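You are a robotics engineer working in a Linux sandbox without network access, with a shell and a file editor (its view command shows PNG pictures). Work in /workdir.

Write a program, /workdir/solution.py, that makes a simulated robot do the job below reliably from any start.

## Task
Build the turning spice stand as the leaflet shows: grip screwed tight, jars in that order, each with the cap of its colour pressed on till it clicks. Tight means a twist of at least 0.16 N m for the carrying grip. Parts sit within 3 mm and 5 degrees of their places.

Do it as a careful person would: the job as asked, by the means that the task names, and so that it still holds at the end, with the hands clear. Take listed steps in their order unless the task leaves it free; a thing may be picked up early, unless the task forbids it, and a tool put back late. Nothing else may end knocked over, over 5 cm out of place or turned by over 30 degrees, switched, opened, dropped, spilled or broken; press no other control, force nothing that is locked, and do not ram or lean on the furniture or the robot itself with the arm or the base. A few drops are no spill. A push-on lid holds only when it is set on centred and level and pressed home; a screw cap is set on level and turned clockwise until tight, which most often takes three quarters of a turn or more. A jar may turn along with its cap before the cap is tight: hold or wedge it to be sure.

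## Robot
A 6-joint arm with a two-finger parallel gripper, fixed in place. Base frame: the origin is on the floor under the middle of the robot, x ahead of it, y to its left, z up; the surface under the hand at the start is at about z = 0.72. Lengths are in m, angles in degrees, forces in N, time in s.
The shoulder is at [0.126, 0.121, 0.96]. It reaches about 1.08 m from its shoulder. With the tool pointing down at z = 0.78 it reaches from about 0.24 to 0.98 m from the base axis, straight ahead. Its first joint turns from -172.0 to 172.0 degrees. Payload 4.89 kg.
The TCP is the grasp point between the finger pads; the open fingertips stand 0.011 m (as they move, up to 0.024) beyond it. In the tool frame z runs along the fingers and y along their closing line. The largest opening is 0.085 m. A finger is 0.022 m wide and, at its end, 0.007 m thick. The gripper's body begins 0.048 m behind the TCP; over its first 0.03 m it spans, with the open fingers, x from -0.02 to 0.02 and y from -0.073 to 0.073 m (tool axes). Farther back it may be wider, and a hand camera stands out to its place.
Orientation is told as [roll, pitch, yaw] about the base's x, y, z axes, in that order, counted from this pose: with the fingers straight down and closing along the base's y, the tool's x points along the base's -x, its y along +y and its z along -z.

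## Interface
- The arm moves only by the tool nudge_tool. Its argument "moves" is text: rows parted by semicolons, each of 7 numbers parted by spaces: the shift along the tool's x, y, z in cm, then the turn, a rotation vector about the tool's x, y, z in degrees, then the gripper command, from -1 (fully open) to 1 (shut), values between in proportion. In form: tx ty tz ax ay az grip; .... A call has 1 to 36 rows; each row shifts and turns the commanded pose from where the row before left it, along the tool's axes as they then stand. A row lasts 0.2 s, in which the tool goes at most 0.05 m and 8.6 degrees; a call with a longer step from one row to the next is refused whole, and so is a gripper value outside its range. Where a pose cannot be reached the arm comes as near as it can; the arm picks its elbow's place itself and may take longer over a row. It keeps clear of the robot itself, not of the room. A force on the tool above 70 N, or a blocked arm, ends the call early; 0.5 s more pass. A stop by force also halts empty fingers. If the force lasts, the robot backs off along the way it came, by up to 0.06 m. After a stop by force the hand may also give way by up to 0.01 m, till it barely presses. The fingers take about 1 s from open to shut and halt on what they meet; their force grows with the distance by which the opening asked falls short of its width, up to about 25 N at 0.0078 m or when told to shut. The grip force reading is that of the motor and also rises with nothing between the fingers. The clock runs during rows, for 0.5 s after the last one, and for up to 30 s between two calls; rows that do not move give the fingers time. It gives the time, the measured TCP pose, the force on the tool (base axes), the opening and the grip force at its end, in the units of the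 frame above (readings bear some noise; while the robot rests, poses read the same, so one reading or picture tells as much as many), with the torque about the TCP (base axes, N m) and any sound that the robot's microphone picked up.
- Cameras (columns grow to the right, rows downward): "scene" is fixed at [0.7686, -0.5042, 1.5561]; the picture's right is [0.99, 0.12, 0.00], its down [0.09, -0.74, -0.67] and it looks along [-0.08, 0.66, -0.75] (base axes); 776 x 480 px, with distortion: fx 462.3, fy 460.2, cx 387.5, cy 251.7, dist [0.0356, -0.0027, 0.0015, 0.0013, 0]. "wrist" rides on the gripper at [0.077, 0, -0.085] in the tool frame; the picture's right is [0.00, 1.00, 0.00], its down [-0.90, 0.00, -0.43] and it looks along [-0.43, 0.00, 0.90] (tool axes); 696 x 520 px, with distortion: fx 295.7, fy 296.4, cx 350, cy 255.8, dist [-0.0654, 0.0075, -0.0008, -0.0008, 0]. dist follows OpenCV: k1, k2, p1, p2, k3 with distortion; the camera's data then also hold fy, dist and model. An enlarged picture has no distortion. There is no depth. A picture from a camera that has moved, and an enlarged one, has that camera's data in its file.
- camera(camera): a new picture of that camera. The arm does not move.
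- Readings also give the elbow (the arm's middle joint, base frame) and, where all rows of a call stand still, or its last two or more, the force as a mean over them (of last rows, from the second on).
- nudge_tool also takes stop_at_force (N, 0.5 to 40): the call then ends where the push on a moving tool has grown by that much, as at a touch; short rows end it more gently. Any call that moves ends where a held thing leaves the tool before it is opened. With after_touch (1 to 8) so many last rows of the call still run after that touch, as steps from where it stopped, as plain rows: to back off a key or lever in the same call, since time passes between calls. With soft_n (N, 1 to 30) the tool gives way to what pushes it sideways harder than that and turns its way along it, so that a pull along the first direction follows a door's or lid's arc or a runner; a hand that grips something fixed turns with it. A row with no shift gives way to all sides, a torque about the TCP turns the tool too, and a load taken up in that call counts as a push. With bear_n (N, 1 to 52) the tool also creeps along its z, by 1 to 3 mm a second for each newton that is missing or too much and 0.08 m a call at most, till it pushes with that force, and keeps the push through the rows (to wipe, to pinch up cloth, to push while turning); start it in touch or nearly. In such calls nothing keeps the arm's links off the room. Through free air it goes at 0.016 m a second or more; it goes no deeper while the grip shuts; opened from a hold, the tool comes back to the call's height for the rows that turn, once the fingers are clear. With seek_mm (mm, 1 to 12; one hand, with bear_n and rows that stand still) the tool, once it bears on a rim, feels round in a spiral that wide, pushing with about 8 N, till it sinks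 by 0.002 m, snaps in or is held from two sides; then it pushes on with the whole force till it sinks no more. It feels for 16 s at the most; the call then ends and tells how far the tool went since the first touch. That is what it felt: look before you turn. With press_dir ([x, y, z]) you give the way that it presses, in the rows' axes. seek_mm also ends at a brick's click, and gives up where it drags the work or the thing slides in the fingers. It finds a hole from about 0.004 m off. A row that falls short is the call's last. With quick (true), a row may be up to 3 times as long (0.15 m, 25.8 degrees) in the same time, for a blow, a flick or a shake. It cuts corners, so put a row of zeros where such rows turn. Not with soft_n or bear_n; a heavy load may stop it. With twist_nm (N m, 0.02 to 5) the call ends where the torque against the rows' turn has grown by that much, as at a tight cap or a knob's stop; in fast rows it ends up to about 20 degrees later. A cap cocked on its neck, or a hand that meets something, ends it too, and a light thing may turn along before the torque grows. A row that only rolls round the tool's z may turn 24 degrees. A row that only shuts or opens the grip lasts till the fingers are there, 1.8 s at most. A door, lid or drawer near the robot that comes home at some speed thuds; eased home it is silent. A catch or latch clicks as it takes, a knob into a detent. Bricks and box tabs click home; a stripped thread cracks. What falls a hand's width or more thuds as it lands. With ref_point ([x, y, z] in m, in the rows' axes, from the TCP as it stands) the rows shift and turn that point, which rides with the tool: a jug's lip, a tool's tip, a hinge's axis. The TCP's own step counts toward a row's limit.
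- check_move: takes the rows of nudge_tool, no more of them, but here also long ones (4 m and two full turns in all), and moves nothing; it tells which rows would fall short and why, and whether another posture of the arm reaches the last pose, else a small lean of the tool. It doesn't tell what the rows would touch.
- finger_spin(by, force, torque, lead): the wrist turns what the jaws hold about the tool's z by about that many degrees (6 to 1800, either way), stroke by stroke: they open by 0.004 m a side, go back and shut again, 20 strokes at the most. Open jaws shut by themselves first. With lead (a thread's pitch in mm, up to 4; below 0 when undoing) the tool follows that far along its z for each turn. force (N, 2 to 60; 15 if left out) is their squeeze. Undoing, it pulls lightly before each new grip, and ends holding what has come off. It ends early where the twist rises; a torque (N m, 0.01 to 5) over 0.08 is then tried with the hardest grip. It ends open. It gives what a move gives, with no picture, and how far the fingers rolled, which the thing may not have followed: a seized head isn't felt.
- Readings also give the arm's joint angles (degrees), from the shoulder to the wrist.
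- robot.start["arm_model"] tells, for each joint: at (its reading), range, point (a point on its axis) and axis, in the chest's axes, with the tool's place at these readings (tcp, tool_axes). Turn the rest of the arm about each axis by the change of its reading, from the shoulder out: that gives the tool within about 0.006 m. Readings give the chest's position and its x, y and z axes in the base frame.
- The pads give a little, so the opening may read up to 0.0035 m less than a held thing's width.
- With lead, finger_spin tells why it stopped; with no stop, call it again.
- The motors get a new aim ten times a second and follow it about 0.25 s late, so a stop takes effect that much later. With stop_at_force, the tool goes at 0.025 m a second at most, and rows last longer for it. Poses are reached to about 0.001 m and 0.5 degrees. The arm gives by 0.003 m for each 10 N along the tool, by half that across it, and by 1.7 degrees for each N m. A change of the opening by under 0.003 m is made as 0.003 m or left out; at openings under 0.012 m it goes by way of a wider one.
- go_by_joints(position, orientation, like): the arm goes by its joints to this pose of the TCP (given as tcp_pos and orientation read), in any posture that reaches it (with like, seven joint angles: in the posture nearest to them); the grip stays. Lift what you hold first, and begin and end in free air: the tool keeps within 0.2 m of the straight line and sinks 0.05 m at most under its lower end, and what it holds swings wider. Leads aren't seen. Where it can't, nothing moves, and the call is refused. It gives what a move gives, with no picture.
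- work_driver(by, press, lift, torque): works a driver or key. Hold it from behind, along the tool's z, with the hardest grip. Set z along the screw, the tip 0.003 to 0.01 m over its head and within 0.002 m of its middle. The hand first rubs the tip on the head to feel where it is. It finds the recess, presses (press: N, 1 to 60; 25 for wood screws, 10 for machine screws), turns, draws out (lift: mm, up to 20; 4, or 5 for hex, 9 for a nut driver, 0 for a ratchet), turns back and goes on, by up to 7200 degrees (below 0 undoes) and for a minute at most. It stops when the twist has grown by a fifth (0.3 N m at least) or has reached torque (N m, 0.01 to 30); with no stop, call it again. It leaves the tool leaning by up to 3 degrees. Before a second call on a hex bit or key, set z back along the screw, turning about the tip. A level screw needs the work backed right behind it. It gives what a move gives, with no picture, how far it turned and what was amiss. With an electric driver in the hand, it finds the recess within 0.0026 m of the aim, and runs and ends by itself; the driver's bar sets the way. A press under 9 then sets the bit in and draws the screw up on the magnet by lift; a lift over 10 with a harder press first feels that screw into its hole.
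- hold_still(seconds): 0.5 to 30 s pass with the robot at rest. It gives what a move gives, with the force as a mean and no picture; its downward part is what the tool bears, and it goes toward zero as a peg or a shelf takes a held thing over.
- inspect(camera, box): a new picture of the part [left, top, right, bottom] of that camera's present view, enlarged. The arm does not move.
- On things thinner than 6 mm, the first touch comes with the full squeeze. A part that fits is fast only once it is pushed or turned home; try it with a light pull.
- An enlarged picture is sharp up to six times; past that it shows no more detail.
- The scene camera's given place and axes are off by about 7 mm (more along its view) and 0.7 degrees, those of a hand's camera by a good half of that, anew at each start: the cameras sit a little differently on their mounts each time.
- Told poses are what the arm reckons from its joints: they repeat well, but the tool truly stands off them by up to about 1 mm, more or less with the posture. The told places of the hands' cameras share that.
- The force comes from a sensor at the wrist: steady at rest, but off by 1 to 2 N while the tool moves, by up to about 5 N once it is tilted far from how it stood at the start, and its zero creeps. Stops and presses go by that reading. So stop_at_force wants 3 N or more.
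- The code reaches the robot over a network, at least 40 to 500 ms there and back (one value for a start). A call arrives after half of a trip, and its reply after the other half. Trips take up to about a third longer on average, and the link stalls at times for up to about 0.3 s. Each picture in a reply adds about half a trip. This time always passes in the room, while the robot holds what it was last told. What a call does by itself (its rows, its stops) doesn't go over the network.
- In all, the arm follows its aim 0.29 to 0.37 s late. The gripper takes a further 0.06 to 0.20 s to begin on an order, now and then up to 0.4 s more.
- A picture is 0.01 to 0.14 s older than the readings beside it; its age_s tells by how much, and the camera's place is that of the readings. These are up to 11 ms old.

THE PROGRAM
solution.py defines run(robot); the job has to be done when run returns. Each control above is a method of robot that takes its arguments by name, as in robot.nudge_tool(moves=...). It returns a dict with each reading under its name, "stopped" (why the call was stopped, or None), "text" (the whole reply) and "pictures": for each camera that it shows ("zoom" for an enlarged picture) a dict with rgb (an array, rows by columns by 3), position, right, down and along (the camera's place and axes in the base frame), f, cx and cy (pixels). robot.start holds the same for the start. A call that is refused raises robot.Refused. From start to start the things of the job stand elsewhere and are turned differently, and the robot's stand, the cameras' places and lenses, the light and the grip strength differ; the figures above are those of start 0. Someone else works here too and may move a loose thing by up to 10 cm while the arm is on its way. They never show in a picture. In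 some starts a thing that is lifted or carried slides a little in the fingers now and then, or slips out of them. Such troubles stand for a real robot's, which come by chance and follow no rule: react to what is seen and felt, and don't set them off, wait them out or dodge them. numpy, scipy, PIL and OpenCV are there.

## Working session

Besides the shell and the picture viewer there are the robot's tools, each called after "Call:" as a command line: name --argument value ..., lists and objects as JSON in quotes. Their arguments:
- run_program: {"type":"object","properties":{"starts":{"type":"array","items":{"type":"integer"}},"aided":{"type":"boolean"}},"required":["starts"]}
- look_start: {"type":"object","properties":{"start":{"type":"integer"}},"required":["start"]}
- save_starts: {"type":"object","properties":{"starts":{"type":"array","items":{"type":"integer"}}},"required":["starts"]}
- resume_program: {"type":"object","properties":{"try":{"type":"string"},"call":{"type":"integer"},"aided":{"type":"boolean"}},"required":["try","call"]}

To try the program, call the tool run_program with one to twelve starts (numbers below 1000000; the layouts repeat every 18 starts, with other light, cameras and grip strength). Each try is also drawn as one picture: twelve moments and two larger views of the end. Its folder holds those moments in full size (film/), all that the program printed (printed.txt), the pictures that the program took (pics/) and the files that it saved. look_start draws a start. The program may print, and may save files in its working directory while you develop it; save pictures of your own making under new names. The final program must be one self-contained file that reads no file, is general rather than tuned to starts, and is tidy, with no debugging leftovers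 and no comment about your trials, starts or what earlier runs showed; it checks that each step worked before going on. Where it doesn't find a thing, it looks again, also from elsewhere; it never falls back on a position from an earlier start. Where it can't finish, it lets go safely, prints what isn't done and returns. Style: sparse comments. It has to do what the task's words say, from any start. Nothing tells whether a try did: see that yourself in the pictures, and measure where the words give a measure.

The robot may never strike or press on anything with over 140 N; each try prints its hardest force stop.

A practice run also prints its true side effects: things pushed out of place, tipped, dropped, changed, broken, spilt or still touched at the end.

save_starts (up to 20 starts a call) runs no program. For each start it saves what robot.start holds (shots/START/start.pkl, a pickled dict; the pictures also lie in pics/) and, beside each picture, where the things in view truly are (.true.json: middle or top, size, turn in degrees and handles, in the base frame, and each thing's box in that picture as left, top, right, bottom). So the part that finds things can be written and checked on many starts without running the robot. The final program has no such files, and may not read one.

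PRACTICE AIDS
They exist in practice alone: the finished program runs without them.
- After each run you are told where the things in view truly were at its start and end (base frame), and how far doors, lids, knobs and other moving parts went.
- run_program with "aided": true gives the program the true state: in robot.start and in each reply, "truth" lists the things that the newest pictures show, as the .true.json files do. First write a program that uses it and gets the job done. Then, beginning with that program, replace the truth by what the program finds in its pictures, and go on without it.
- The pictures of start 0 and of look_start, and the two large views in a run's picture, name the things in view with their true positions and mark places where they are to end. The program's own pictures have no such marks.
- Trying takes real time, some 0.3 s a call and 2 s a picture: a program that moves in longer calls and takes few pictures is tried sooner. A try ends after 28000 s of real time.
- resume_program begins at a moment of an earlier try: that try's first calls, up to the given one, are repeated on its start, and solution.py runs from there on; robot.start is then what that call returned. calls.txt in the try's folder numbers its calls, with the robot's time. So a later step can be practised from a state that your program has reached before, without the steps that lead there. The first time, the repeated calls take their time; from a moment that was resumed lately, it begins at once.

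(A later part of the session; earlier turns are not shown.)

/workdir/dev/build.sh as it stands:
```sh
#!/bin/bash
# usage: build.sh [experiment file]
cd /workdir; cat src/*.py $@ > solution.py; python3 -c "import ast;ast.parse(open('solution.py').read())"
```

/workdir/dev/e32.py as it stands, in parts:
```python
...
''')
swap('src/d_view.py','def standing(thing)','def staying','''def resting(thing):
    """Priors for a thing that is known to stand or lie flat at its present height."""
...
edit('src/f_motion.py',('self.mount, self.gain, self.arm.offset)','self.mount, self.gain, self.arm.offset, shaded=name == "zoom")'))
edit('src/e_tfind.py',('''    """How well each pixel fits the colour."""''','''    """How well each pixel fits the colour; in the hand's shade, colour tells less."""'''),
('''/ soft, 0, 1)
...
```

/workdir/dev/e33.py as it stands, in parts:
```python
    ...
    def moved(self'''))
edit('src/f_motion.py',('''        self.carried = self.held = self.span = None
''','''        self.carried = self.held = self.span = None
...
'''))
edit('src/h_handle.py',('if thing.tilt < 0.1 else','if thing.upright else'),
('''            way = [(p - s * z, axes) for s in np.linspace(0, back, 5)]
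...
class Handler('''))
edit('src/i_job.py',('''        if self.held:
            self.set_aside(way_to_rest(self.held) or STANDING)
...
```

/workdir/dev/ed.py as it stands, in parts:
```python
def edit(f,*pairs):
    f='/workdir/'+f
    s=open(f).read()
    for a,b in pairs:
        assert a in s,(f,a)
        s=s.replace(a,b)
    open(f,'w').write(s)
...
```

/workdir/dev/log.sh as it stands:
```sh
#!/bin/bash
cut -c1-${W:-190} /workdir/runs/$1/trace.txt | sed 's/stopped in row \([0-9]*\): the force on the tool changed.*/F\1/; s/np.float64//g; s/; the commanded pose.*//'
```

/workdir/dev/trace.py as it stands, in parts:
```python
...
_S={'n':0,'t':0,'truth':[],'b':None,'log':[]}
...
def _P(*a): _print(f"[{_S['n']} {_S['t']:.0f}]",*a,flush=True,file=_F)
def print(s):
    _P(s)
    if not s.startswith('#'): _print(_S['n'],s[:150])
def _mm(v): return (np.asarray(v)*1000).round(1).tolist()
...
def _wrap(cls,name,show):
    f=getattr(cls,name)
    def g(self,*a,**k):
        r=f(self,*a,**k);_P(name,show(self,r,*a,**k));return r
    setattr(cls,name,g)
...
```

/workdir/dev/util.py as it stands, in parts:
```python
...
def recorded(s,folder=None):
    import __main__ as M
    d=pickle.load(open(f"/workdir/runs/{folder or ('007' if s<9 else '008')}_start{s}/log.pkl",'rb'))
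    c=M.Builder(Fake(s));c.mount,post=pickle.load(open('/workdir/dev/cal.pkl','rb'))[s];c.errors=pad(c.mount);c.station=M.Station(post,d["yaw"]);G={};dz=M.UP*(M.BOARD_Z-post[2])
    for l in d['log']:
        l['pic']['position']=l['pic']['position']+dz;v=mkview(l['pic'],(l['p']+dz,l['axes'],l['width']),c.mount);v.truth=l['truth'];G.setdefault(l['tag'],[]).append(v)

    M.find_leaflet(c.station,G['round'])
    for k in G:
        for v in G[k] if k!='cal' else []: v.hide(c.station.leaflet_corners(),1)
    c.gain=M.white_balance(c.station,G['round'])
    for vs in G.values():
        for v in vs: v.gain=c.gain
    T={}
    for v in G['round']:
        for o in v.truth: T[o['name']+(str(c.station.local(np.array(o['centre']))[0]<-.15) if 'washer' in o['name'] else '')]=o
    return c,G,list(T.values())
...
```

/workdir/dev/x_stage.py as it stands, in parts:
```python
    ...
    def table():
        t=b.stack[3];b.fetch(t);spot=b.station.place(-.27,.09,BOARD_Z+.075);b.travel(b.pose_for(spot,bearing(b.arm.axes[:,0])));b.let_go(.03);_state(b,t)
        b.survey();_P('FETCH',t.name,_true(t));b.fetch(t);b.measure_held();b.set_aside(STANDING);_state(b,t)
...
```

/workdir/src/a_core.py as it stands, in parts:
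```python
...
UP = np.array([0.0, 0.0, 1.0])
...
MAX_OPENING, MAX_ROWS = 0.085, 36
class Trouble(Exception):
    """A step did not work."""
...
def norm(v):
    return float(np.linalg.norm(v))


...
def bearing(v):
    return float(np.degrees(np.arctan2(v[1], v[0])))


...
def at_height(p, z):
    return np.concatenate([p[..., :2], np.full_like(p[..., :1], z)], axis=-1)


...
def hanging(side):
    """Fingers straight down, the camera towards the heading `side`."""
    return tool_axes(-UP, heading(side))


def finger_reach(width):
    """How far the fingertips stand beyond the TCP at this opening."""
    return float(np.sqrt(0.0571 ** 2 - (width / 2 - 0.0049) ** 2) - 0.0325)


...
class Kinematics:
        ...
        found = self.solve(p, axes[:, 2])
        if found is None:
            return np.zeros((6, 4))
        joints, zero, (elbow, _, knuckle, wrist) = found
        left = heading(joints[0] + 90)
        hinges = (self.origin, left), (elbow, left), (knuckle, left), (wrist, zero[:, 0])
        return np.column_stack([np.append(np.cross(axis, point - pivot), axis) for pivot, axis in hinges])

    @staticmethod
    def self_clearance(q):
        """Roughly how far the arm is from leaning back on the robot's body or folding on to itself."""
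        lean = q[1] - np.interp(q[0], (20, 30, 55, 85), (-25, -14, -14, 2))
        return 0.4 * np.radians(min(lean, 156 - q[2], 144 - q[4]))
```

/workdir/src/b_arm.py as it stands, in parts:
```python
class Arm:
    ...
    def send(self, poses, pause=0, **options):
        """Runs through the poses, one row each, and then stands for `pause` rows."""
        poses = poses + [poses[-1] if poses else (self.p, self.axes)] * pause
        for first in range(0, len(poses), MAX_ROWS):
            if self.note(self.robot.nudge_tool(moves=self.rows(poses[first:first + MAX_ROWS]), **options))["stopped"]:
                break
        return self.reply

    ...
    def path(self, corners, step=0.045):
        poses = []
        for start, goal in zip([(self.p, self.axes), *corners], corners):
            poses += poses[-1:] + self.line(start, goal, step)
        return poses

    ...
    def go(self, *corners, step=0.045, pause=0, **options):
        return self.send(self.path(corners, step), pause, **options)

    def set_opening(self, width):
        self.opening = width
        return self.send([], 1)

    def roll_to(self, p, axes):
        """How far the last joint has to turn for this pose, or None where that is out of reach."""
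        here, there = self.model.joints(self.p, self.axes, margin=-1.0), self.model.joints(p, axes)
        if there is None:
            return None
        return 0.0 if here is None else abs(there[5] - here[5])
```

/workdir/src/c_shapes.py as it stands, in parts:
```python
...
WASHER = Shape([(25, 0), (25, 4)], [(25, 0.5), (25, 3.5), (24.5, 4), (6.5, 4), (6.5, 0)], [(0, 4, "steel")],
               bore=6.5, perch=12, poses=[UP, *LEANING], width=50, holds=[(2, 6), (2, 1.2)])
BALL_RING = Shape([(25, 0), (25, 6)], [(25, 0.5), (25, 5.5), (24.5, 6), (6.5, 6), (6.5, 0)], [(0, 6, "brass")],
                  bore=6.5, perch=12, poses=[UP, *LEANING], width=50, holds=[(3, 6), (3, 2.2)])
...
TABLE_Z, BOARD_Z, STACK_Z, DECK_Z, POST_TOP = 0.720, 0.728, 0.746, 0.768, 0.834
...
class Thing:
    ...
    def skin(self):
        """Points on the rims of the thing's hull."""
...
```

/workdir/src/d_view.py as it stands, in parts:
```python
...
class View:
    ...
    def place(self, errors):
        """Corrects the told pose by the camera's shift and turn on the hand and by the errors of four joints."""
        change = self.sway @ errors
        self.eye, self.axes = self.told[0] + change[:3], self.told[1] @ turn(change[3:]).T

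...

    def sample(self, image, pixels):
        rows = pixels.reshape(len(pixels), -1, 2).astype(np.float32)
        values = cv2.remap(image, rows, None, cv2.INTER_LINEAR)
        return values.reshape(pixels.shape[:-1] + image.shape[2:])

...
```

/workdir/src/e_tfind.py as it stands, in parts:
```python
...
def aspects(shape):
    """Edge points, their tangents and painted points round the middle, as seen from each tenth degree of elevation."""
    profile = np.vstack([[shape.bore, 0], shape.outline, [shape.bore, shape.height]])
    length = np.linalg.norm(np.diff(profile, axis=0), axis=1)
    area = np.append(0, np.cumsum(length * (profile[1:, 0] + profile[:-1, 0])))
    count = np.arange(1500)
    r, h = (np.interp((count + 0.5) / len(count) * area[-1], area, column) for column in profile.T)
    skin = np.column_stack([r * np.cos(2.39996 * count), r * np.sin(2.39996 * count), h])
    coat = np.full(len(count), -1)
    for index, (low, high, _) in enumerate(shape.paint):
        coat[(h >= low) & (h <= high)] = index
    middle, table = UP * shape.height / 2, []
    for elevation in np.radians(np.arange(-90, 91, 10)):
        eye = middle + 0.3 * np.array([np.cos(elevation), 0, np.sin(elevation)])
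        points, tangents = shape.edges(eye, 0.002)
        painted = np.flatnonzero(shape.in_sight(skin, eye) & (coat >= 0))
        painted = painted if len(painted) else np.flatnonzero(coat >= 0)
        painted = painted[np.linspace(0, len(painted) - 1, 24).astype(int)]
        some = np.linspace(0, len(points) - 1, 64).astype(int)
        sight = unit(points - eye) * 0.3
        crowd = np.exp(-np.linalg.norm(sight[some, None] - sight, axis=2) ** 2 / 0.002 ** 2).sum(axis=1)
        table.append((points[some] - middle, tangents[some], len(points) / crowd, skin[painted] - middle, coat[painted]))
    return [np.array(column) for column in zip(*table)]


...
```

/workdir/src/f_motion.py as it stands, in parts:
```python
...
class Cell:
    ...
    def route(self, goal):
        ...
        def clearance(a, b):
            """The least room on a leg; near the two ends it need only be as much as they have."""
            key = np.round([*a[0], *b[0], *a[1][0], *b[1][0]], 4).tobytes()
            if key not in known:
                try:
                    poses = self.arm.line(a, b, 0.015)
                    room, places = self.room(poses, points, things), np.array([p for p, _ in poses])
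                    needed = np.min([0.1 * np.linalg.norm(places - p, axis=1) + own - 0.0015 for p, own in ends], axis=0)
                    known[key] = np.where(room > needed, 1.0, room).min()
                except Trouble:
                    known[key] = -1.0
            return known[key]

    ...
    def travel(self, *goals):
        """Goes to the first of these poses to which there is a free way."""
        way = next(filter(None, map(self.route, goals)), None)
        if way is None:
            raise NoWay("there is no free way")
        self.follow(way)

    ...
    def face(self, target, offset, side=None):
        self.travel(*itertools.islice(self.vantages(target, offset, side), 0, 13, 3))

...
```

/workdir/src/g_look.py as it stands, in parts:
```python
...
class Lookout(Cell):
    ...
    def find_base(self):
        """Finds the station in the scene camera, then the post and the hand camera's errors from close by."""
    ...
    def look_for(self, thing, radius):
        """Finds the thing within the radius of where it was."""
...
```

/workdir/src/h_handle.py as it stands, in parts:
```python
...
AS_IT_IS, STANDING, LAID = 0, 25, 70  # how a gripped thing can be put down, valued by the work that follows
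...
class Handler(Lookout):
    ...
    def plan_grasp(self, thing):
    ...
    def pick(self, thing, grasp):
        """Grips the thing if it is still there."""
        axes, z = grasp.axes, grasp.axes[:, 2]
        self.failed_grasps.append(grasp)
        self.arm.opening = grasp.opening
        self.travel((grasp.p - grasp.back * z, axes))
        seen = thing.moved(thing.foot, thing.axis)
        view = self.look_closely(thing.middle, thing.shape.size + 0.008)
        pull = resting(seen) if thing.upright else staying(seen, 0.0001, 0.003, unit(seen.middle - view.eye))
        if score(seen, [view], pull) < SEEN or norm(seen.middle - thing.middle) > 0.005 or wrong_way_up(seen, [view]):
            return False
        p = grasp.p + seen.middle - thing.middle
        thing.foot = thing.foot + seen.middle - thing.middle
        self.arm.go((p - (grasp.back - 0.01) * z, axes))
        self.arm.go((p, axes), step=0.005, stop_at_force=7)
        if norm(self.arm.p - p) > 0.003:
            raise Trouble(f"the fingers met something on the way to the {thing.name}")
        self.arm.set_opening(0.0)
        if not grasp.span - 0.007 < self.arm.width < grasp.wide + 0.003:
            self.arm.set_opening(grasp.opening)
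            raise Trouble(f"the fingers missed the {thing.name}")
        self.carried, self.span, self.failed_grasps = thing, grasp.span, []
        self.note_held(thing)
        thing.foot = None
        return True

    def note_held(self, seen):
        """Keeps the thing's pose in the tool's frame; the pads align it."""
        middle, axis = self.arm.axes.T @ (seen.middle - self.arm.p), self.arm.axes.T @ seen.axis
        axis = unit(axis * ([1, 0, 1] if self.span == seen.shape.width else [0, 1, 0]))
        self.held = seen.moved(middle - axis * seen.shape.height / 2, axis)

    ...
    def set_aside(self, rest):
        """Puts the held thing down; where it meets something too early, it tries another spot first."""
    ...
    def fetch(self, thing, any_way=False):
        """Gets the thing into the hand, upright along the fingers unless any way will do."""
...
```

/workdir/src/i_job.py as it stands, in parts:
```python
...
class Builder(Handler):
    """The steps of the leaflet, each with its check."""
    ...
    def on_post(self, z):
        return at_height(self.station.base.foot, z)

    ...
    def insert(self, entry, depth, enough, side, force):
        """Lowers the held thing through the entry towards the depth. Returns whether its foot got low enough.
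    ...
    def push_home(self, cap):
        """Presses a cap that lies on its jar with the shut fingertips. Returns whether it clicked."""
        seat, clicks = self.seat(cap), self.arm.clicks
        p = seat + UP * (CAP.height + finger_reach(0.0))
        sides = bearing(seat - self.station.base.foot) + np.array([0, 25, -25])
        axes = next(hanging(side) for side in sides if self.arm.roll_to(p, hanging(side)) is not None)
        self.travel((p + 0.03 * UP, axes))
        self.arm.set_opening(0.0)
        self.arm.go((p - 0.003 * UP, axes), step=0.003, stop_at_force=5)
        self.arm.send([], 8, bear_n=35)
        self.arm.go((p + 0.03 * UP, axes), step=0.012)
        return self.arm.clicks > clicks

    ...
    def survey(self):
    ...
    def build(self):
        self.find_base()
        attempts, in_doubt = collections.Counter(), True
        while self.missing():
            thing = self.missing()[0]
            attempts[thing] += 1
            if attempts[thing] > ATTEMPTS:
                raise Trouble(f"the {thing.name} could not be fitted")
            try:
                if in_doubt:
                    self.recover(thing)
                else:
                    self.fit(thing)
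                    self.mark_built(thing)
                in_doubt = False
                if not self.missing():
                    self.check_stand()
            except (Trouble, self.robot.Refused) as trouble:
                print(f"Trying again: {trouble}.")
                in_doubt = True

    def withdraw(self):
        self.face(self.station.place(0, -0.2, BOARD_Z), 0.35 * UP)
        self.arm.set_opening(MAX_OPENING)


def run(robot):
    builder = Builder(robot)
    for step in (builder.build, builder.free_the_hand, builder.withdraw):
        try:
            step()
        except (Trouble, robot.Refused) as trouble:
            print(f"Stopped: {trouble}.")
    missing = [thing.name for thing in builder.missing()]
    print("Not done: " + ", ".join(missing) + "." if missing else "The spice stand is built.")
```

```bash
cd /workdir; python3 - <<'E'
import sys
sys.path.insert(0,'/workdir/dev'); from ed import *
edit('src/e_tfind.py',('''        table.append((points[some] - middle, tangents[some], len(points) / crowd, skin[painted] - middle, coat[painted]))
''','''        share = len(points) / crowd
        table.append((points[some] - middle, tangents[some], share, skin[painted] - middle, coat[painted]))
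'''))
edit('src/f_motion.py',('''                    needed = np.min([0.1 * np.linalg.norm(places - p, axis=1) + own - 0.0015 for p, own in ends], axis=0)
                    known[key] = np.where(room > needed, 1.0, room).min()
''','''                    needed = np.min([0.1 * np.linalg.norm(places - p, axis=1) + own for p, own in ends], axis=0)
                    known[key] = np.where(room > needed - 0.0015, 1.0, room).min()
'''))
edit('src/d_view.py',('''    def sample(self, image, pixels):''','''    @staticmethod
    def sample(image, pixels):'''))
edit('src/i_job.py',('''        axes = next(hanging(side) for side in sides if self.arm.roll_to(p, hanging(side)) is not None)
        self.travel((p + 0.03 * UP, axes))
        self.arm.set_opening(0.0)
''','''        self.travel(*[(p + 0.03 * UP, axes) for axes in map(hanging, sides) if self.arm.roll_to(p, axes) is not None])
        axes = hanging(bearing(self.arm.axes[:, 0]))
        self.arm.set_opening(0.0)
'''),
('''        self.face(self.station.place(0, -0.2, BOARD_Z), 0.35 * UP)
        self.arm.set_opening(MAX_OPENING)
''','''        self.face(self.station.place(0, -0.2, BOARD_Z), 0.35 * UP)
'''),
('''            except (Trouble, self.robot.Refused) as trouble:
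                print(f"Trying again''','''            except (Trouble, ValueError, self.robot.Refused) as trouble:
                print(f"Trying again'''),
('''        except (Trouble, robot.Refused) as trouble:
            print(f"Stopped''','''        except Exception as trouble:  # whatever it was, the hand still has to let go and get clear
            print(f"Stopped'''))
E
cat >> dev/trace.py <<'E'
_run2=run
def run(robot):
    import resource
    try: _run2(robot)
    finally: _P('maxrss MB',resource.getrusage(resource.RUSAGE_SELF).ru_maxrss//1024,'cpu',round(_time.process_time()))
E
cat > dev/drag.py <<'E'
_fit0=Builder.fit
def _drag(self,shift):
    p=self.on_post(POST_TOP-0.012+finger_reach(0.01));a=hanging(self.station.yaw-90)
    self.arm.opening=0.03
    self.travel((p+0.05*UP,a));self.arm.go((p,a),step=0.01);self.arm.set_opening(0.0)
    self.arm.go((p+shift,a),step=0.003);self.arm.set_opening(0.03);self.arm.go((p+shift+0.08*UP,a))
    _P('DRAGGED',_mm(shift))
def _fit1(self,thing):
    _fit0(self,thing)
    if thing is self.stack[0] and not _S.get('d1'): _S['d1']=1;_drag(self,0.005*self.station.axes[0])
    if thing is self.stack[1] and not _S.get('d2'): _S['d2']=1;_drag(self,-0.025*self.station.axes[0])
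    if thing is self.stack[3] and not _S.get('d3'): _S['d3']=1;_drag(self,0.015*self.station.axes[1])
    if thing is self.caps[0] and not _S.get('d4'): _S['d4']=1;_P('push test',self.push_home(thing))
Builder.fit=_fit1
E
bash dev/build.sh dev/trace.py dev/drag.py
```

```text
(no output)
```

Call:
run_program --starts '[67,83]'

```text
start 67: the program ran to its end; ended at 1856 s after 997 calls; force stops 0; side effects: none; picture: runs/021_start67/film.png
truly, at the start (base frame, m): bearing washer middle [0.729, 0.446, 0.742], turned -45.0 degrees; ball ring middle [0.789, 0.386, 0.743], turned -45.0 degrees; bearing washer middle [0.585, 0.607, 0.742], turned -45.0 degrees; turntable middle [0.321, 0.553, 0.748], turned 139.0 degrees; brass collar middle [0.568, 0.709, 0.733], turned 165.0 degrees; salt jar middle [1.087, 0.245, 0.747], turned 141.0 degrees; pepper jar middle [0.942, 0.296, 0.758], turned 47.0 degrees; chilli jar middle [0.879, 0.146, 0.758], turned -154.0 degrees; curry jar middle [0.631, 0.511, 0.758], turned -127.0 degrees; thyme jar middle [0.799, 0.239, 0.758], turned 40.0 degrees; ginger jar middle [0.959, 0.209, 0.758], turned -167.0 degrees; toothpick jar middle [1.047, 0.115, 0.758], turned 42.0 degrees; carrying grip middle [0.386, 0.714, 0.743], turned -8.0 degrees; white jar cap middle [0.811, -0.076, 0.728], turned -87.0 degrees; black jar cap middle [0.581, 0.12, 0.728], turned -131.0 degrees; red jar cap middle [0.933, 0.024, 0.736], turned -53.0 degrees
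truly, at the end (base frame, m): turntable middle [0.638, 0.327, 0.78], turned 98.0 degrees; brass collar middle [0.638, 0.327, 0.808], turned 156.0 degrees; salt jar middle [0.577, 0.287, 0.798], turned 15.0 degrees; pepper jar middle [0.632, 0.255, 0.798], turned -175.0 degrees; chilli jar middle [0.691, 0.276, 0.798], turned 95.0 degrees; curry jar middle [0.712, 0.337, 0.798], turned 57.0 degrees; ginger jar middle [0.613, 0.396, 0.798], turned 71.0 degrees; toothpick jar middle [0.569, 0.349, 0.798], turned -139.0 degrees; carrying grip middle [0.638, 0.327, 0.856], turned 32.0 degrees; white jar cap middle [0.577, 0.287, 0.828], turned -90.0 degrees; black jar cap middle [0.632, 0.255, 0.828], turned -157.0 degrees; red jar cap middle [0.691, 0.276, 0.828], turned -73.0 degrees; yellow jar cap middle [0.712, 0.337, 0.828], turned -87.0 degrees; green jar cap middle [0.676, 0.39, 0.828], turned -46.0 degrees; orange jar cap middle [0.613, 0.396, 0.828], turned 11.0 degrees; blue jar cap middle [0.569, 0.349, 0.828], turned -120.0 degrees
139 Trying again: the upper washer did not go over the post.
203 Trying again: the fingers missed the upper washer.
260 Trying again: the fingers missed the upper washer.
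310 Trying again: the arm did not get through (stopped in row 6: the held thing left the tool; the commanded pose is now the measured one).
359 Trying again: the arm did not get through (stopped in row 7: the held thing left the tool; the commanded pose is now the measured one).
680 Trying again: the fingers missed the chilli jar.
997 The spice stand is built.

start 83: the program ran to its end; ended at 1238 s after 698 calls; force stops 0; side effects: none; picture: runs/021_start83/film.png
truly, at the start (base frame, m): bearing washer middle [0.729, 0.305, 0.742], turned -45.0 degrees; ball ring middle [0.789, 0.245, 0.743], turned -45.0 degrees; bearing washer middle [0.585, 0.465, 0.742], turned -45.0 degrees; turntable middle [0.391, 0.322, 0.748], turned 132.0 degrees; brass collar middle [0.431, 0.521, 0.736], turned 61.0 degrees; salt jar middle [0.95, -0.02, 0.758], turned -62.0 degrees; pepper jar middle [1.057, 0.011, 0.758], turned -68.0 degrees; chilli jar middle [0.835, 0.002, 0.758], turned 137.0 degrees; curry jar middle [0.871, 0.184, 0.758], turned -174.0 degrees; thyme jar middle [0.648, 0.349, 0.758], turned 113.0 degrees; ginger jar middle [0.993, -0.092, 0.758], turned 62.0 degrees; toothpick jar middle [0.924, 0.107, 0.758], turned -84.0 degrees; carrying grip middle [0.411, 0.579, 0.743], turned 154.0 degrees; white jar cap middle [0.756, -0.037, 0.736], turned -145.0 degrees; black jar cap middle [0.533, 0.249, 0.736], turned -11.0 degrees; red jar cap middle [0.68, -0.113, 0.728], turned 135.0 degrees
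truly, at the end (base frame, m): turntable middle [0.635, 0.185, 0.78], turned 63.0 degrees; brass collar middle [0.635, 0.186, 0.808], turned 18.0 degrees; salt jar middle [0.703, 0.215, 0.798], turned -21.0 degrees; pepper jar middle [0.654, 0.257, 0.798], turned -43.0 degrees; chilli jar middle [0.591, 0.245, 0.798], turned -101.0 degrees; curry jar middle [0.562, 0.187, 0.798], turned -10.0 degrees; thyme jar middle [0.588, 0.13, 0.798], turned 45.0 degrees; ginger jar middle [0.648, 0.113, 0.798], turned -105.0 degrees; toothpick jar middle [0.699, 0.151, 0.798], turned -18.0 degrees; carrying grip middle [0.635, 0.186, 0.856], turned -155.0 degrees; white jar cap middle [0.703, 0.215, 0.828], turned 168.0 degrees; black jar cap middle [0.654, 0.257, 0.828], turned -94.0 degrees; red jar cap middle [0.591, 0.245, 0.828], turned 105.0 degrees; yellow jar cap middle [0.562, 0.187, 0.828], turned 175.0 degrees; green jar cap middle [0.588, 0.13, 0.828], turned -178.0 degrees; orange jar cap middle [0.648, 0.113, 0.828], turned 144.0 degrees
146 Trying again: the upper washer did not go over the post.
698 The spice stand is built.
```

```bash
cd /workdir; awk -F'[][ ]' '$2>=78 && $2<=420' runs/021_start67/trace.txt | sed 's/np.float64//g' | cut -c1-210; grep -h "maxrss\|push test" runs/021_start*/trace.txt; grep -h "find_post\|DRAG" runs/021_start83/trace.txt
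```

```text
[81 130] find_post ('score [0.87, 0.76]', [0.2, -0.2, -0.0], [0.0, 0.0, 0.0])
[84 132] seen_on_post ('lower washer', -0.2, 'score [0.66]', '')
[84 132] fit DONE lower washer
[91 143] DRAGGED [3.5, -3.5, 0.0]
[91 143] plan_grasp ball ring cost 1 rest 0 tool 0 span 0.05 open 0.066
[97 152] pick ('ball ring', True, 'score [0.86]', '', 0.0499)
[100 155] measure_held ('score [0.89, 0.89]', [0.9, -0.9, 17.9], [0.004, 0.0, -1.0], '')
[103 161]     nudge_tool {'stop_at_force': 6} [1.0, -2.1, 0.5] z 0.8349 stopped in row 11: the force on the tool changed by as much 
[104 162]     nudge_tool {'bear_n': 8} [4.0, -2.4, 0.1] z 0.8306 
[105 166] insert (np.True_, 770.7, [1.0, -1.2, -63.3])
[111 171] find_post ('score [0.89, 0.77]', [1.5, -1.3, -0.0], [0.0, 0.0, 0.0])
[114 174] seen_on_post ('ball ring', 0.2, 'score [0.54]', '')
[114 174] fit DONE ball ring
[121 185] DRAGGED [-17.7, 17.6, -0.0]
[121 185] plan_grasp upper washer cost 1 rest 0 tool 0 span 0.05 open 0.066
[127 194] pick ('upper washer', True, 'score [0.9]', '', 0.046)
[130 199] measure_held ('score [0.86, 0.86]', [-1.0, -0.9, 16.7], [0.002, -0.0, -1.0], '')
[133 202]     nudge_tool {'stop_at_force': 6} [-1.4, 0.6, 0.2] z 0.8551 stopped in row 3: the force on the tool changed by as much a
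[134 204]     nudge_tool {'bear_n': 8} [-2.5, -0.6, 8.4] z 0.8552 
[135 205]     nudge_tool {'stop_at_force': 6} [0.1, -0.5, -0.1] z 0.8553 stopped in row 3: the force on the tool changed by as much a
[136 222]     nudge_tool {'bear_n': 8, 'seek_mm': 2} [1.2, -2.6, 7.5] z 0.8509 
[137 224]     nudge_tool {'stop_at_force': 6} [-0.2, -0.5, 0.6] z 0.8504 stopped in row 3: the force on the tool changed by as much a
[138 241]     nudge_tool {'bear_n': 8, 'seek_mm': 4} [-0.5, -3.0, 6.0] z 0.8502 
[139 242]     nudge_tool {'stop_at_force': 6} [0.5, -0.6, 0.6] z 0.8502 stopped in row 3: the force on the tool changed by as much a
[139 242] insert (np.False_, 832.1, [-3.3, 5.2, -1.9])
[139 242] Trying again: the upper washer did not go over the post.
[143 248] measure_held ('score [0.84, 0.85]', [-1.0, -0.7, 16.7], [0.002, 0.0, -1.0], '')
[145 252]     nudge_tool {'stop_at_force': 4} [-0.4, -0.5, 0.0] z 0.7507 stopped in row 8: the force on the tool changed by as much a
[147 254] set_aside 25
[150 258] find_post ('score [0.85, 0.73]', [-14.7, 15.2, -0.0], [-14.7, 15.2, 0.0])
[156 262] seen_on_post ('upper washer', None, 'score [0.0]', '')
[187 308] survey ((-44.9), [-1.8, 1.0], ['upper washer [-209.8, -61.3] t0', 'turntable [-403.9, -53.7] t0', 'brass collar [-340.5, 230.9] t31', 'carrying grip [-471.9, 106.6] t90', 'toothpick jar [418.6, 150.5]
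[196 348] look_for ('upper washer', 0.03, True, [-209.1, -61.1], 0, '')
[196 348] plan_grasp upper washer cost 28 rest 0 tool 0 span 0.05 open 0.066
[202 360]     nudge_tool {} [0.7, -0.7, 0.4] z 0.7567 stopped in row 1: the held thing left the tool; the commanded pose is now the measured one
[203 362] Trying again: the fingers missed the upper washer.
[207 367] find_post ('score [0.83, 0.77]', [-15.3, 15.4, -0.0], [-14.7, 15.2, 0.0])
[213 372] seen_on_post ('upper washer', None, 'score [0.13]', '')
[244 416] survey ((-44.9), [-1.8, 1.0], ['upper washer [-203.8, -60.6] t0', 'turntable [-403.8, -53.5] t0', 'brass collar [-340.3, 231.6] t29', 'carrying grip [-471.2, 106.2] t90', 'toothpick jar [418.9, 149.9]
[253 456] look_for ('upper washer', 0.03, True, [-203.7, -60.4], 0, '')
[253 456] plan_grasp upper washer cost 29 rest 0 tool 0 span 0.05 open 0.066
[260 470] Trying again: the fingers missed the upper washer.
[264 475] find_post ('score [0.89, 0.75]', [-15.0, 15.5, -0.0], [-14.7, 15.2, 0.0])
[270 480] seen_on_post ('upper washer', None, 'score [0.15]', '')
[302 533] survey ((-44.9), [-1.8, 1.0], ['upper washer [-198.2, -55.3] t0', 'turntable [-403.8, -53.9] t0', 'brass collar [-340.1, 231.0] t27', 'carrying grip [-471.2, 106.2] t90', 'toothpick jar [418.9, 150.2]
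[302 533] plan_grasp upper washer cost 29 rest 0 tool 0 span 0.05 open 0.066
[308 573] pick ('upper washer', True, 'score [0.89]', '', 0.0491)
[310 576]     nudge_tool {} [-0.8, -0.4, -1.2] z 0.8671 heard: thud | stopped in row 6: the held thing left the tool; the commanded pose is now the measured one
[310 576] Trying again: the arm did not get through (stopped in row 6: the held thing left the tool; the commanded pose is now the measured one).
[314 580] find_post ('score [0.89, 0.75]', [-14.9, 15.2, -0.0], [-14.7, 15.2, 0.0])
[320 585] seen_on_post ('upper washer', None, 'score [0.0]', '')
[351 644] survey ((-44.9), [-1.8, 1.0], ['upper washer [-234.1, -57.8] t0', 'turntable [-403.9, -53.5] t0', 'brass collar [-340.6, 230.9] t28', 'carrying grip [-472.1, 106.6] t90', 'toothpick jar [418.9, 150.6]
[351 644] plan_grasp upper washer cost 28 rest 0 tool 0 span 0.05 open 0.066
[357 683] pick ('upper washer', True, 'score [0.81]', '', 0.0499)
[359 685]     nudge_tool {} [0.5, -0.3, -1.0] z 0.8696 stopped in row 7: the held thing left the tool; the commanded pose is now the measured one
[359 685] Trying again: the arm did not get through (stopped in row 7: the held thing left the tool; the commanded pose is now the measured one).
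[363 689] find_post ('score [0.81, 0.77]', [-14.9, 15.2, -0.0], [-14.7, 15.2, 0.0])
[369 694] seen_on_post ('upper washer', None, 'score [0.13]', '')
[400 736] survey ((-44.9), [-1.8, 1.0], ['upper washer [-168.1, -45.1] t0', 'turntable [-403.6, -53.6] t0', 'brass collar [-339.9, 231.2] t28', 'carrying grip [-471.1, 106.5] t90', 'toothpick jar [418.8, 149.6]
[400 736] plan_grasp upper washer cost 28 rest 0 tool 0 span 0.05 open 0.066
[406 775] pick ('upper washer', True, 'score [0.87]', '', 0.046)
[409 782] measure_held ('score [0.8, 0.8]', [-0.8, -0.6, 21.8], [-0.005, -0.0, -1.0], '')
[412 790] insert (np.True_, 766.2, [-0.0, 0.4, -67.8])
[418 795] find_post ('score [0.8, 0.78]', [-15.1, 15.2, -0.0], [-14.7, 15.2, 0.0])
[868 1652] push test False
[997 1856] maxrss MB 325 cpu 573
[564 1041] push test False
[698 1238] maxrss MB 319 cpu 214
[90 159] find_post ('score [0.89, 0.73]', [0.4, 0.4, -0.0], [0.0, 0.0, 0.0])
[100 172] DRAGGED [3.5, -3.5, 0.0]
[118 198] find_post ('score [0.89, 0.73]', [0.4, -0.0, -0.0], [0.0, 0.0, 0.0])
[128 212] DRAGGED [-17.7, 17.7, -0.0]
[157 275] find_post ('score [0.74, 0.67]', [-15.9, 16.0, -0.0], [-15.9, 16.0, 0.0])
[213 387] find_post ('score [0.85, 0.74]', [-16.0, 16.1, -0.0], [-15.9, 16.0, 0.0])
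[247 439] find_post ('score [0.2, 0.71]', [-15.6, 16.8, 32.0], [-15.9, 16.0, 0.0])
[257 452] DRAGGED [10.6, 10.6, 0.0]
[280 511] find_post ('score [0.14, 0.69]', [-8.6, 22.9, 32.0], [-8.6, 22.9, 0.0])
[324 677] find_post ('score [0.14, 0.65]', [-8.9, 22.8, 32.0], [-8.6, 22.9, 0.0])
```

```bash
cd /workdir; sed -n '199,204p;257,261p;306,311p;355,360p;404,408p' runs/021_start67/calls.txt | cut -c1-200; head -3 runs/021_start67/trace.txt | cut -c1-300; grep -h "pick ('.*washer\|pick ('ball" runs/0{14,15,16,17,19,20}_*/trace.txt | awk '{print $NF}' | tr -d ')' | sort | cut -c1-5 | uniq -c; grep -H "plan_grasp \(.*washer\|ball ring\) cost [1-9][0-9]" runs/0{1,2}*/trace.txt | cut -c1-120
```

```text
199 353.6 s inspect
200 354.7 s nudge_tool
201 357.6 s nudge_tool
202 359.9 s nudge_tool
203 361.9 s nudge_tool
204 363.6 s nudge_tool
257 462.8 s nudge_tool
258 465.5 s nudge_tool
259 467.9 s nudge_tool
260 470.1 s nudge_tool
261 471.8 s nudge_tool
306 568.4 s nudge_tool
307 571.1 s nudge_tool
308 573.1 s nudge_tool
309 573.6 s check_move
310 575.5 s nudge_tool
311 577.2 s nudge_tool
355 678.2 s nudge_tool
356 680.9 s nudge_tool
357 682.9 s nudge_tool
358 683.4 s check_move
359 685.4 s nudge_tool
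360 687.2 s nudge_tool
404 770.1 s nudge_tool
405 773.1 s nudge_tool
406 775.2 s nudge_tool
407 775.7 s check_move
408 781.7 s nudge_tool
[31 28] find_base ([644.1, 306.8, 728.0], [-0.0, -0.0, -0.5], [3.6, 4.0, -0.6, -4.4, -3.3, -5.6, 3.1, -4.3, 7.9, -9.2])
[63 75] survey (np.float64(-44.9), [-1.8, 1.0], ['lower washer [-255.2, 171.9] t0', 'ball ring [45.0, 159.9] t0', 'upper washer [-40.5, 159.9] t0', 'turntable [-404.0, -53.5] t0', 'brass collar [-340.3, 231.1] t29', 'carrying grip [-471.6, 106.2] t90', 'toothpick jar [418.9, 150.2] t0', 'ginger jar 
[63 75] plan_grasp lower washer cost 1 rest 0 tool 0 span 0.05 open 0.066
      1 0.045
     28 0.046
      6 0.047
     15 0.048
     61 0.049
     13 0.05
     12 0.050
runs/012_start13/trace.txt:[277 482] plan_grasp lower washer cost 28 rest 0 tool 0 span 0.05 open 0.066
runs/012_start13/trace.txt:[318 549] plan_grasp ball ring cost 28 rest 0 tool 0 span 0.05 open 0.066
runs/012_start3/trace.txt:[275 554] plan_grasp lower washer cost 28 rest 0 tool 0 span 0.05 open 0.066
runs/012_start3/trace.txt:[307 611] plan_grasp ball ring cost 28 rest 0 tool 0 span 0.05 open 0.066
runs/017_start66/trace.txt:[100 229] plan_grasp lower washer cost 11 rest 0 tool 30 span 0.05 open 0.066
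runs/021_start67/trace.txt:[196 348] plan_grasp upper washer cost 28 rest 0 tool 0 span 0.05 open 0.066
runs/021_start67/trace.txt:[253 456] plan_grasp upper washer cost 29 rest 0 tool 0 span 0.05 open 0.066
runs/021_start67/trace.txt:[302 533] plan_grasp upper washer cost 29 rest 0 tool 0 span 0.05 open 0.066
runs/021_start67/trace.txt:[351 644] plan_grasp upper washer cost 28 rest 0 tool 0 span 0.05 open 0.066
runs/021_start67/trace.txt:[400 736] plan_grasp upper washer cost 28 rest 0 tool 0 span 0.05 open 0.066
runs/021_start83/trace.txt:[195 330] plan_grasp upper washer cost 28 rest 0 tool 0 span 0.05 open 0.066
```

```bash
cd /workdir; cat > dev/flat.py <<'E'
def _build(self):
    self.find_base();self.survey()
    w=self.stack[2];self.fetch(w);self.set_aside(STANDING)
    for c,shut in ((None,0),(None,0),(0.0,0),(0.0007,0),(0.0014,0),(0.0021,0),(-0.0007,0),(None,0.044),(0.0007,0.044),(0.0,0.044),(0.0014,0.044)):
        self.look_for(w,0.06);self.failed_grasps=[]
        g=self.plan_grasp(w);a=g.axes;self.arm.opening=g.opening
        self.travel((g.p+0.06*UP,a));self.arm.go((g.p+0.01*UP,a))
        if c is None: self.arm.go((g.p,a),step=0.005,stop_at_force=7)
        else:
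            r=self.arm.go((g.p-0.009*UP,a),step=0.001,stop_at_force=4);floor=self.arm.p[2]-finger_reach(self.arm.width)
            r2=self.arm.send([],2)
            _P('touch floor',_mm(floor-BOARD_Z),_mm(self.arm.p[2]-finger_reach(self.arm.width)-BOARD_Z),r['ft_force'],r2['ft_force'],self.arm.width)
            self.arm.go((at_height(g.p,floor+c+finger_reach(0.05)+0.003),a),pause=1)
            self.arm.go((at_height(g.p,floor+c+finger_reach(0.05)),a),pause=1)
        z0=self.arm.p[2];f0=self.arm.reply['ft_force']
        r=self.arm.set_opening(shut);z1=self.arm.p[2];w1=self.arm.width
        r2=self.arm.go((self.arm.p+0.02*UP,a),step=0.01,pause=3)
        _P('TRIAL',c,shut,'tip',_mm(z0-finger_reach(0.05)-BOARD_Z),_mm(z1-z0),'w',w1,self.arm.width,f0,r['ft_force'],r['finger_force'],r['stopped'],r2['stopped'])
        self.arm.go((at_height(g.p,z0+0.001),a),step=0.005,stop_at_force=5);self.arm.set_opening(0.066);self.arm.go((g.p+0.06*UP,a))
Builder.build=_build
E
bash dev/build.sh dev/trace.py dev/flat.py
```

```text
(no output)
```

Call:
run_program --starts '[67,83]' --aided true

```text
start 67: the program ran to its end; ended at 478 s after 302 calls; force stops 0; side effects: none; picture: runs/022_start67/film.png
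truly, at the start (base frame, m): bearing washer middle [0.729, 0.446, 0.742], turned -45.0 degrees; ball ring middle [0.789, 0.386, 0.743], turned -45.0 degrees; bearing washer middle [0.585, 0.607, 0.742], turned -45.0 degrees; turntable middle [0.321, 0.553, 0.748], turned 139.0 degrees; brass collar middle [0.568, 0.709, 0.733], turned 165.0 degrees; salt jar middle [1.087, 0.245, 0.747], turned 141.0 degrees; pepper jar middle [0.942, 0.296, 0.758], turned 47.0 degrees; chilli jar middle [0.879, 0.146, 0.758], turned -154.0 degrees; curry jar middle [0.631, 0.511, 0.758], turned -127.0 degrees; thyme jar middle [0.799, 0.239, 0.758], turned 40.0 degrees; ginger jar middle [0.959, 0.209, 0.758], turned -167.0 degrees; toothpick jar middle [1.047, 0.115, 0.758], turned 42.0 degrees; carrying grip middle [0.386, 0.714, 0.743], turned -8.0 degrees; white jar cap middle [0.811, -0.076, 0.728], turned -87.0 degrees; black jar cap middle [0.581, 0.12, 0.728], turned -131.0 degrees; red jar cap middle [0.933, 0.024, 0.736], turned -53.0 degrees
truly, at the end (base frame, m): bearing washer middle [0.563, 0.491, 0.73], turned -29.0 degrees; ball ring middle [0.789, 0.386, 0.743], turned -45.0 degrees; bearing washer middle [0.585, 0.607, 0.742], turned -45.0 degrees; turntable middle [0.321, 0.553, 0.748], turned 139.0 degrees; brass collar middle [0.568, 0.709, 0.733], turned 165.0 degrees; salt jar middle [1.087, 0.245, 0.747], turned 141.0 degrees; pepper jar middle [0.942, 0.296, 0.758], turned 47.0 degrees; chilli jar middle [0.879, 0.146, 0.758], turned -154.0 degrees; curry jar middle [0.631, 0.511, 0.758], turned -127.0 degrees; thyme jar middle [0.799, 0.239, 0.758], turned 40.0 degrees; ginger jar middle [0.959, 0.209, 0.758], turned -167.0 degrees; toothpick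 jar middle [1.047, 0.115, 0.758], turned 42.0 degrees; carrying grip middle [0.386, 0.714, 0.743], turned -8.0 degrees; white jar cap middle [0.811, -0.076, 0.728], turned -87.0 degrees; black jar cap middle [0.581, 0.12, 0.728], turned -131.0 degrees; red jar cap middle [0.933, 0.024, 0.736], turned -53.0 degrees
302 Not done: lower washer, ball ring, upper washer, turntable, brass collar, carrying grip, toothpick jar, ginger jar, thyme jar, curry jar, chilli jar,

start 83: the program ran to its end; ended at 466 s after 301 calls; force stops 0; side effects: none; picture: runs/022_start83/film.png
truly, at the start (base frame, m): bearing washer middle [0.729, 0.305, 0.742], turned -45.0 degrees; ball ring middle [0.789, 0.245, 0.743], turned -45.0 degrees; bearing washer middle [0.585, 0.465, 0.742], turned -45.0 degrees; turntable middle [0.391, 0.322, 0.748], turned 132.0 degrees; brass collar middle [0.431, 0.521, 0.736], turned 61.0 degrees; salt jar middle [0.95, -0.02, 0.758], turned -62.0 degrees; pepper jar middle [1.057, 0.011, 0.758], turned -68.0 degrees; chilli jar middle [0.835, 0.002, 0.758], turned 137.0 degrees; curry jar middle [0.871, 0.184, 0.758], turned -174.0 degrees; thyme jar middle [0.648, 0.349, 0.758], turned 113.0 degrees; ginger jar middle [0.993, -0.092, 0.758], turned 62.0 degrees; toothpick jar middle [0.924, 0.107, 0.758], turned -84.0 degrees; carrying grip middle [0.411, 0.579, 0.743], turned 154.0 degrees; white jar cap middle [0.756, -0.037, 0.736], turned -145.0 degrees; black jar cap middle [0.533, 0.249, 0.736], turned -11.0 degrees; red jar cap middle [0.68, -0.113, 0.728], turned 135.0 degrees
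truly, at the end (base frame, m): bearing washer middle [0.729, 0.305, 0.742], turned -45.0 degrees; ball ring middle [0.789, 0.245, 0.743], turned -45.0 degrees; bearing washer middle [0.549, 0.394, 0.73], turned -75.0 degrees; turntable middle [0.391, 0.322, 0.748], turned 132.0 degrees; brass collar middle [0.431, 0.521, 0.736], turned 61.0 degrees; salt jar middle [0.95, -0.02, 0.758], turned -62.0 degrees; pepper jar middle [1.057, 0.011, 0.758], turned -68.0 degrees; chilli jar middle [0.835, 0.002, 0.758], turned 137.0 degrees; curry jar middle [0.871, 0.184, 0.758], turned -174.0 degrees; thyme jar middle [0.648, 0.349, 0.758], turned 113.0 degrees; ginger jar middle [0.993, -0.092, 0.758], turned 62.0 degrees; toothpick jar middle [0.924, 0.107, 0.758], turned -84.0 degrees; carrying grip middle [0.411, 0.579, 0.743], turned 154.0 degrees; white jar cap middle [0.756, -0.037, 0.736], turned -145.0 degrees; black jar cap middle [0.533, 0.249, 0.736], turned -11.0 degrees; red jar cap middle [0.68, -0.113, 0.728], turned 135.0 degrees
301 Not done: lower washer, ball ring, upper washer, turntable, brass collar, carrying grip, toothpick jar, ginger jar, thyme jar, curry jar, chilli jar,
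```

```bash
cd /workdir; for s in 67 83; do grep "TRIAL\|touch floor" runs/022_start$s/trace.txt | cut -c1-200; echo; done
```

```text
[91 148] TRIAL None 0 tip 1.3 4.8 w 0.0 0.0 [-1.2, 0.0, -0.1] [-1.0, 0.0, 10.6] 26.9 None stopped in row 4: the held thing left the tool; the commanded pose is now the measured one
[109 174] TRIAL None 0 tip 0.5 0.1 w 0.0464 0.0464 [-0.2, -0.2, 0.4] [0.2, -0.2, -0.2] 36.0 None None
[126 200] touch floor -0.7 -0.6 [-0.3, -0.6, 0.7] [-0.1, -0.7, 0.6] 0.0663
[130 207] TRIAL 0.0 0 tip -0.5 0.3 w 0.0495 0.0495 [0.6, 0.0, 0.3] [0.0, 0.0, 1.7] 36.1 None None
[147 232] touch floor -0.6 -0.6 [-0.1, -0.1, 0.7] [0.0, -0.1, 0.5] 0.0663
[151 238] TRIAL 0.0007 0 tip -0.1 0.2 w 0.0484 0.0484 [0.1, -0.2, -0.5] [0.2, -0.3, -0.4] 36.1 None None
[168 263] touch floor -0.5 -0.5 [0.3, -0.1, 1.0] [0.2, -0.2, 0.6] 0.0663
[172 269] TRIAL 0.0014 0 tip 0.8 5.3 w 0.0 0.0 [0.7, 0.5, 0.2] [-0.3, -0.4, 0.4] 27.3 stopped in row 1: the held thing left the tool; the commanded pose is now the measured one None
[189 295] touch floor -0.7 -0.6 [0.5, 0.0, 0.0] [0.5, -0.3, 0.1] 0.0659
[193 301] TRIAL 0.0021 0 tip 2.0 4.0 w 0.0 0.0 [-0.3, -0.5, -0.1] [-2.0, -2.5, 9.7] 27.2 None stopped in row 4: the held thing left the tool; the commanded pose is now the measured one
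[210 329] touch floor -0.5 -0.4 [0.0, 0.1, 0.2] [-0.1, -0.3, 0.0] 0.0663
[214 336] TRIAL -0.0007 0 tip -1.0 1.1 w 0.046 0.046 [0.2, 0.2, -0.5] [0.2, -0.3, 2.3] 35.1 None None
[232 364] TRIAL None 0.044 tip 1.5 2.3 w 0.0445 0.0445 [0.0, 0.1, 0.6] [-0.7, -0.6, 5.1] 0.4 None None
[249 389] touch floor -0.5 -0.5 [-0.2, -0.2, 0.7] [-0.1, -0.2, 0.6] 0.0663
[253 395] TRIAL 0.0007 0.044 tip 0.6 0.1 w 0.0495 0.0495 [0.0, -0.6, 0.0] [-0.2, -0.9, 0.1] 18.0 None None
[270 420] touch floor -0.4 -0.3 [-0.3, -0.4, 0.7] [-0.3, -0.7, 0.3] 0.0667
[274 426] TRIAL 0.0 0.044 tip -0.7 0.1 w 0.0499 0.0499 [0.0, -0.6, -0.2] [0.1, -0.3, 0.0] 21.4 None None
[291 453] touch floor -0.7 -0.7 [0.2, -0.3, 0.3] [-0.1, -0.6, 0.1] 0.0659
[295 460] TRIAL 0.0014 0.044 tip 1.1 2.7 w 0.0437 0.0437 [0.1, -0.8, -0.9] [0.5, -1.5, 0.9] 0.1 stopped in row 1: the held thing left the tool; the commanded pose is now the measured one None

[91 148] TRIAL None 0 tip 1.0 0.3 w 0.0481 0.0481 [0.3, -0.1, 0.5] [-0.1, -0.3, 0.7] 35.4 None None
[109 174] TRIAL None 0 tip 0.8 0.6 w 0.0461 0.0461 [-0.1, 0.2, -0.1] [0.0, -0.6, 2.6] 35.1 None None
[126 200] touch floor 0.6 0.6 [-0.1, 0.2, 0.5] [-0.3, -0.1, 0.4] 0.0664
[130 206] TRIAL 0.0 0 tip 0.5 0.9 w 0.0461 0.0461 [0.2, 0.0, 0.3] [-0.7, -0.4, 2.8] 35.4 None None
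[147 232] touch floor 0.5 0.5 [0.1, -0.2, 0.2] [0.0, -0.2, 0.1] 0.0664
[151 239] TRIAL 0.0007 0 tip 1.3 0.3 w 0.0461 0.0461 [-0.1, -0.2, 0.0] [0.3, -0.2, 0.6] 34.8 None None
[168 265] touch floor 0.5 0.5 [-0.3, -0.2, 0.7] [-0.3, -0.1, 0.6] 0.0664
[172 271] TRIAL 0.0014 0 tip 1.8 0.2 w 0.0461 0.0461 [0.1, -0.1, 0.2] [0.1, -0.1, 0.2] 35.5 None None
[189 297] touch floor 0.6 0.6 [-0.3, -0.1, 0.8] [-0.3, 0.0, 0.7] 0.0664
[193 303] TRIAL 0.0021 0 tip 2.8 4.6 w 0.0 0.0 [-0.2, -0.2, 0.1] [1.1, -0.5, 11.6] 25.7 None stopped in row 4: the held thing left the tool; the commanded pose is now the measured one
[210 329] touch floor 0.7 0.7 [-0.1, -0.2, 1.0] [-0.4, -0.3, 0.6] 0.0664
[214 336] TRIAL -0.0007 0 tip 0.1 1.0 w 0.0461 0.0461 [-0.3, -0.6, 0.0] [-0.8, -0.7, 2.5] 35.3 None None
[232 361] TRIAL None 0.044 tip 1.6 -0.0 w 0.0461 0.0461 [-0.8, 0.4, 0.3] [-0.6, 0.1, 0.1] 17.1 None None
[249 387] touch floor 0.8 0.7 [-0.4, -0.3, 0.9] [-0.5, -0.2, 1.0] 0.0655
[253 392] TRIAL 0.0007 0.044 tip 1.8 0.4 w 0.0461 0.0461 [-0.5, 0.0, 0.2] [-0.7, -0.1, 0.7] 20.9 None None
[270 418] touch floor 0.8 0.8 [-0.4, -0.1, 0.6] [-0.4, -0.2, 0.7] 0.0667
[274 423] TRIAL 0.0 0.044 tip 0.8 0.5 w 0.0461 0.0461 [-0.5, 0.0, -0.1] [-0.9, -0.2, 2.5] 16.7 None None
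[291 451] touch floor 0.5 0.5 [-0.1, 0.1, 0.5] [-0.2, -0.5, 0.4] 0.0655
[295 457] TRIAL 0.0014 0.044 tip 1.9 0.1 w 0.0461 0.0461 [-0.2, 0.1, -0.1] [-0.3, 0.0, 0.0] 17.4 None None
```

```bash
cd /workdir; python3 - <<'E'
import sys
sys.path.insert(0,'/workdir/dev'); from ed import *
edit('src/h_handle.py',('''            raise Trouble(f"the fingers met something on the way to the {thing.name}")
''','''            raise Trouble(f"the fingers met something on the way to the {thing.name}")
        if finger_reach(grasp.span) - (thing.middle - p) @ z < thing.shape.height / 2 < 0.004:
            self.feel_for_floor(p, axes, grasp.span)
'''),
('''    def note_held(self, seen):''','''    def feel_for_floor(self, p, axes, span):
        """Goes a little deeper for a flat thing, so that the fingertips shut along what it lies on."""
        z, growth = axes[:, 2], finger_reach(span) - finger_reach(self.arm.width)
        self.arm.go((p + (growth + 0.003) * z, axes), step=0.001, stop_at_force=4)
        self.arm.go((p + max((self.arm.p - p) @ z - growth, 0.0) * z, axes), pause=1)

    def note_held(self, seen):'''))
E
cat > dev/flat.py <<'E'
_wrap(Builder,'feel_for_floor',lambda s,r,p,a,sp:_mm(s.arm.p-p))
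_th=Builder.thread
def _thread(self,thing):
    if thing.shape in (WASHER,BALL_RING) and not _S.get(thing.name):
        _S[thing.name]=1
        for i in range(3):
            self.fetch(thing);self.set_aside(STANDING)
    _th(self,thing)
Builder.thread=_thread
_m=Builder.missing
Builder.missing=lambda s:[t for t in _m(s) if t in s.stack[:3]]
Builder.check_stand=lambda s:None
E
bash dev/build.sh dev/trace.py dev/flat.py
```

```text
(no output)
```

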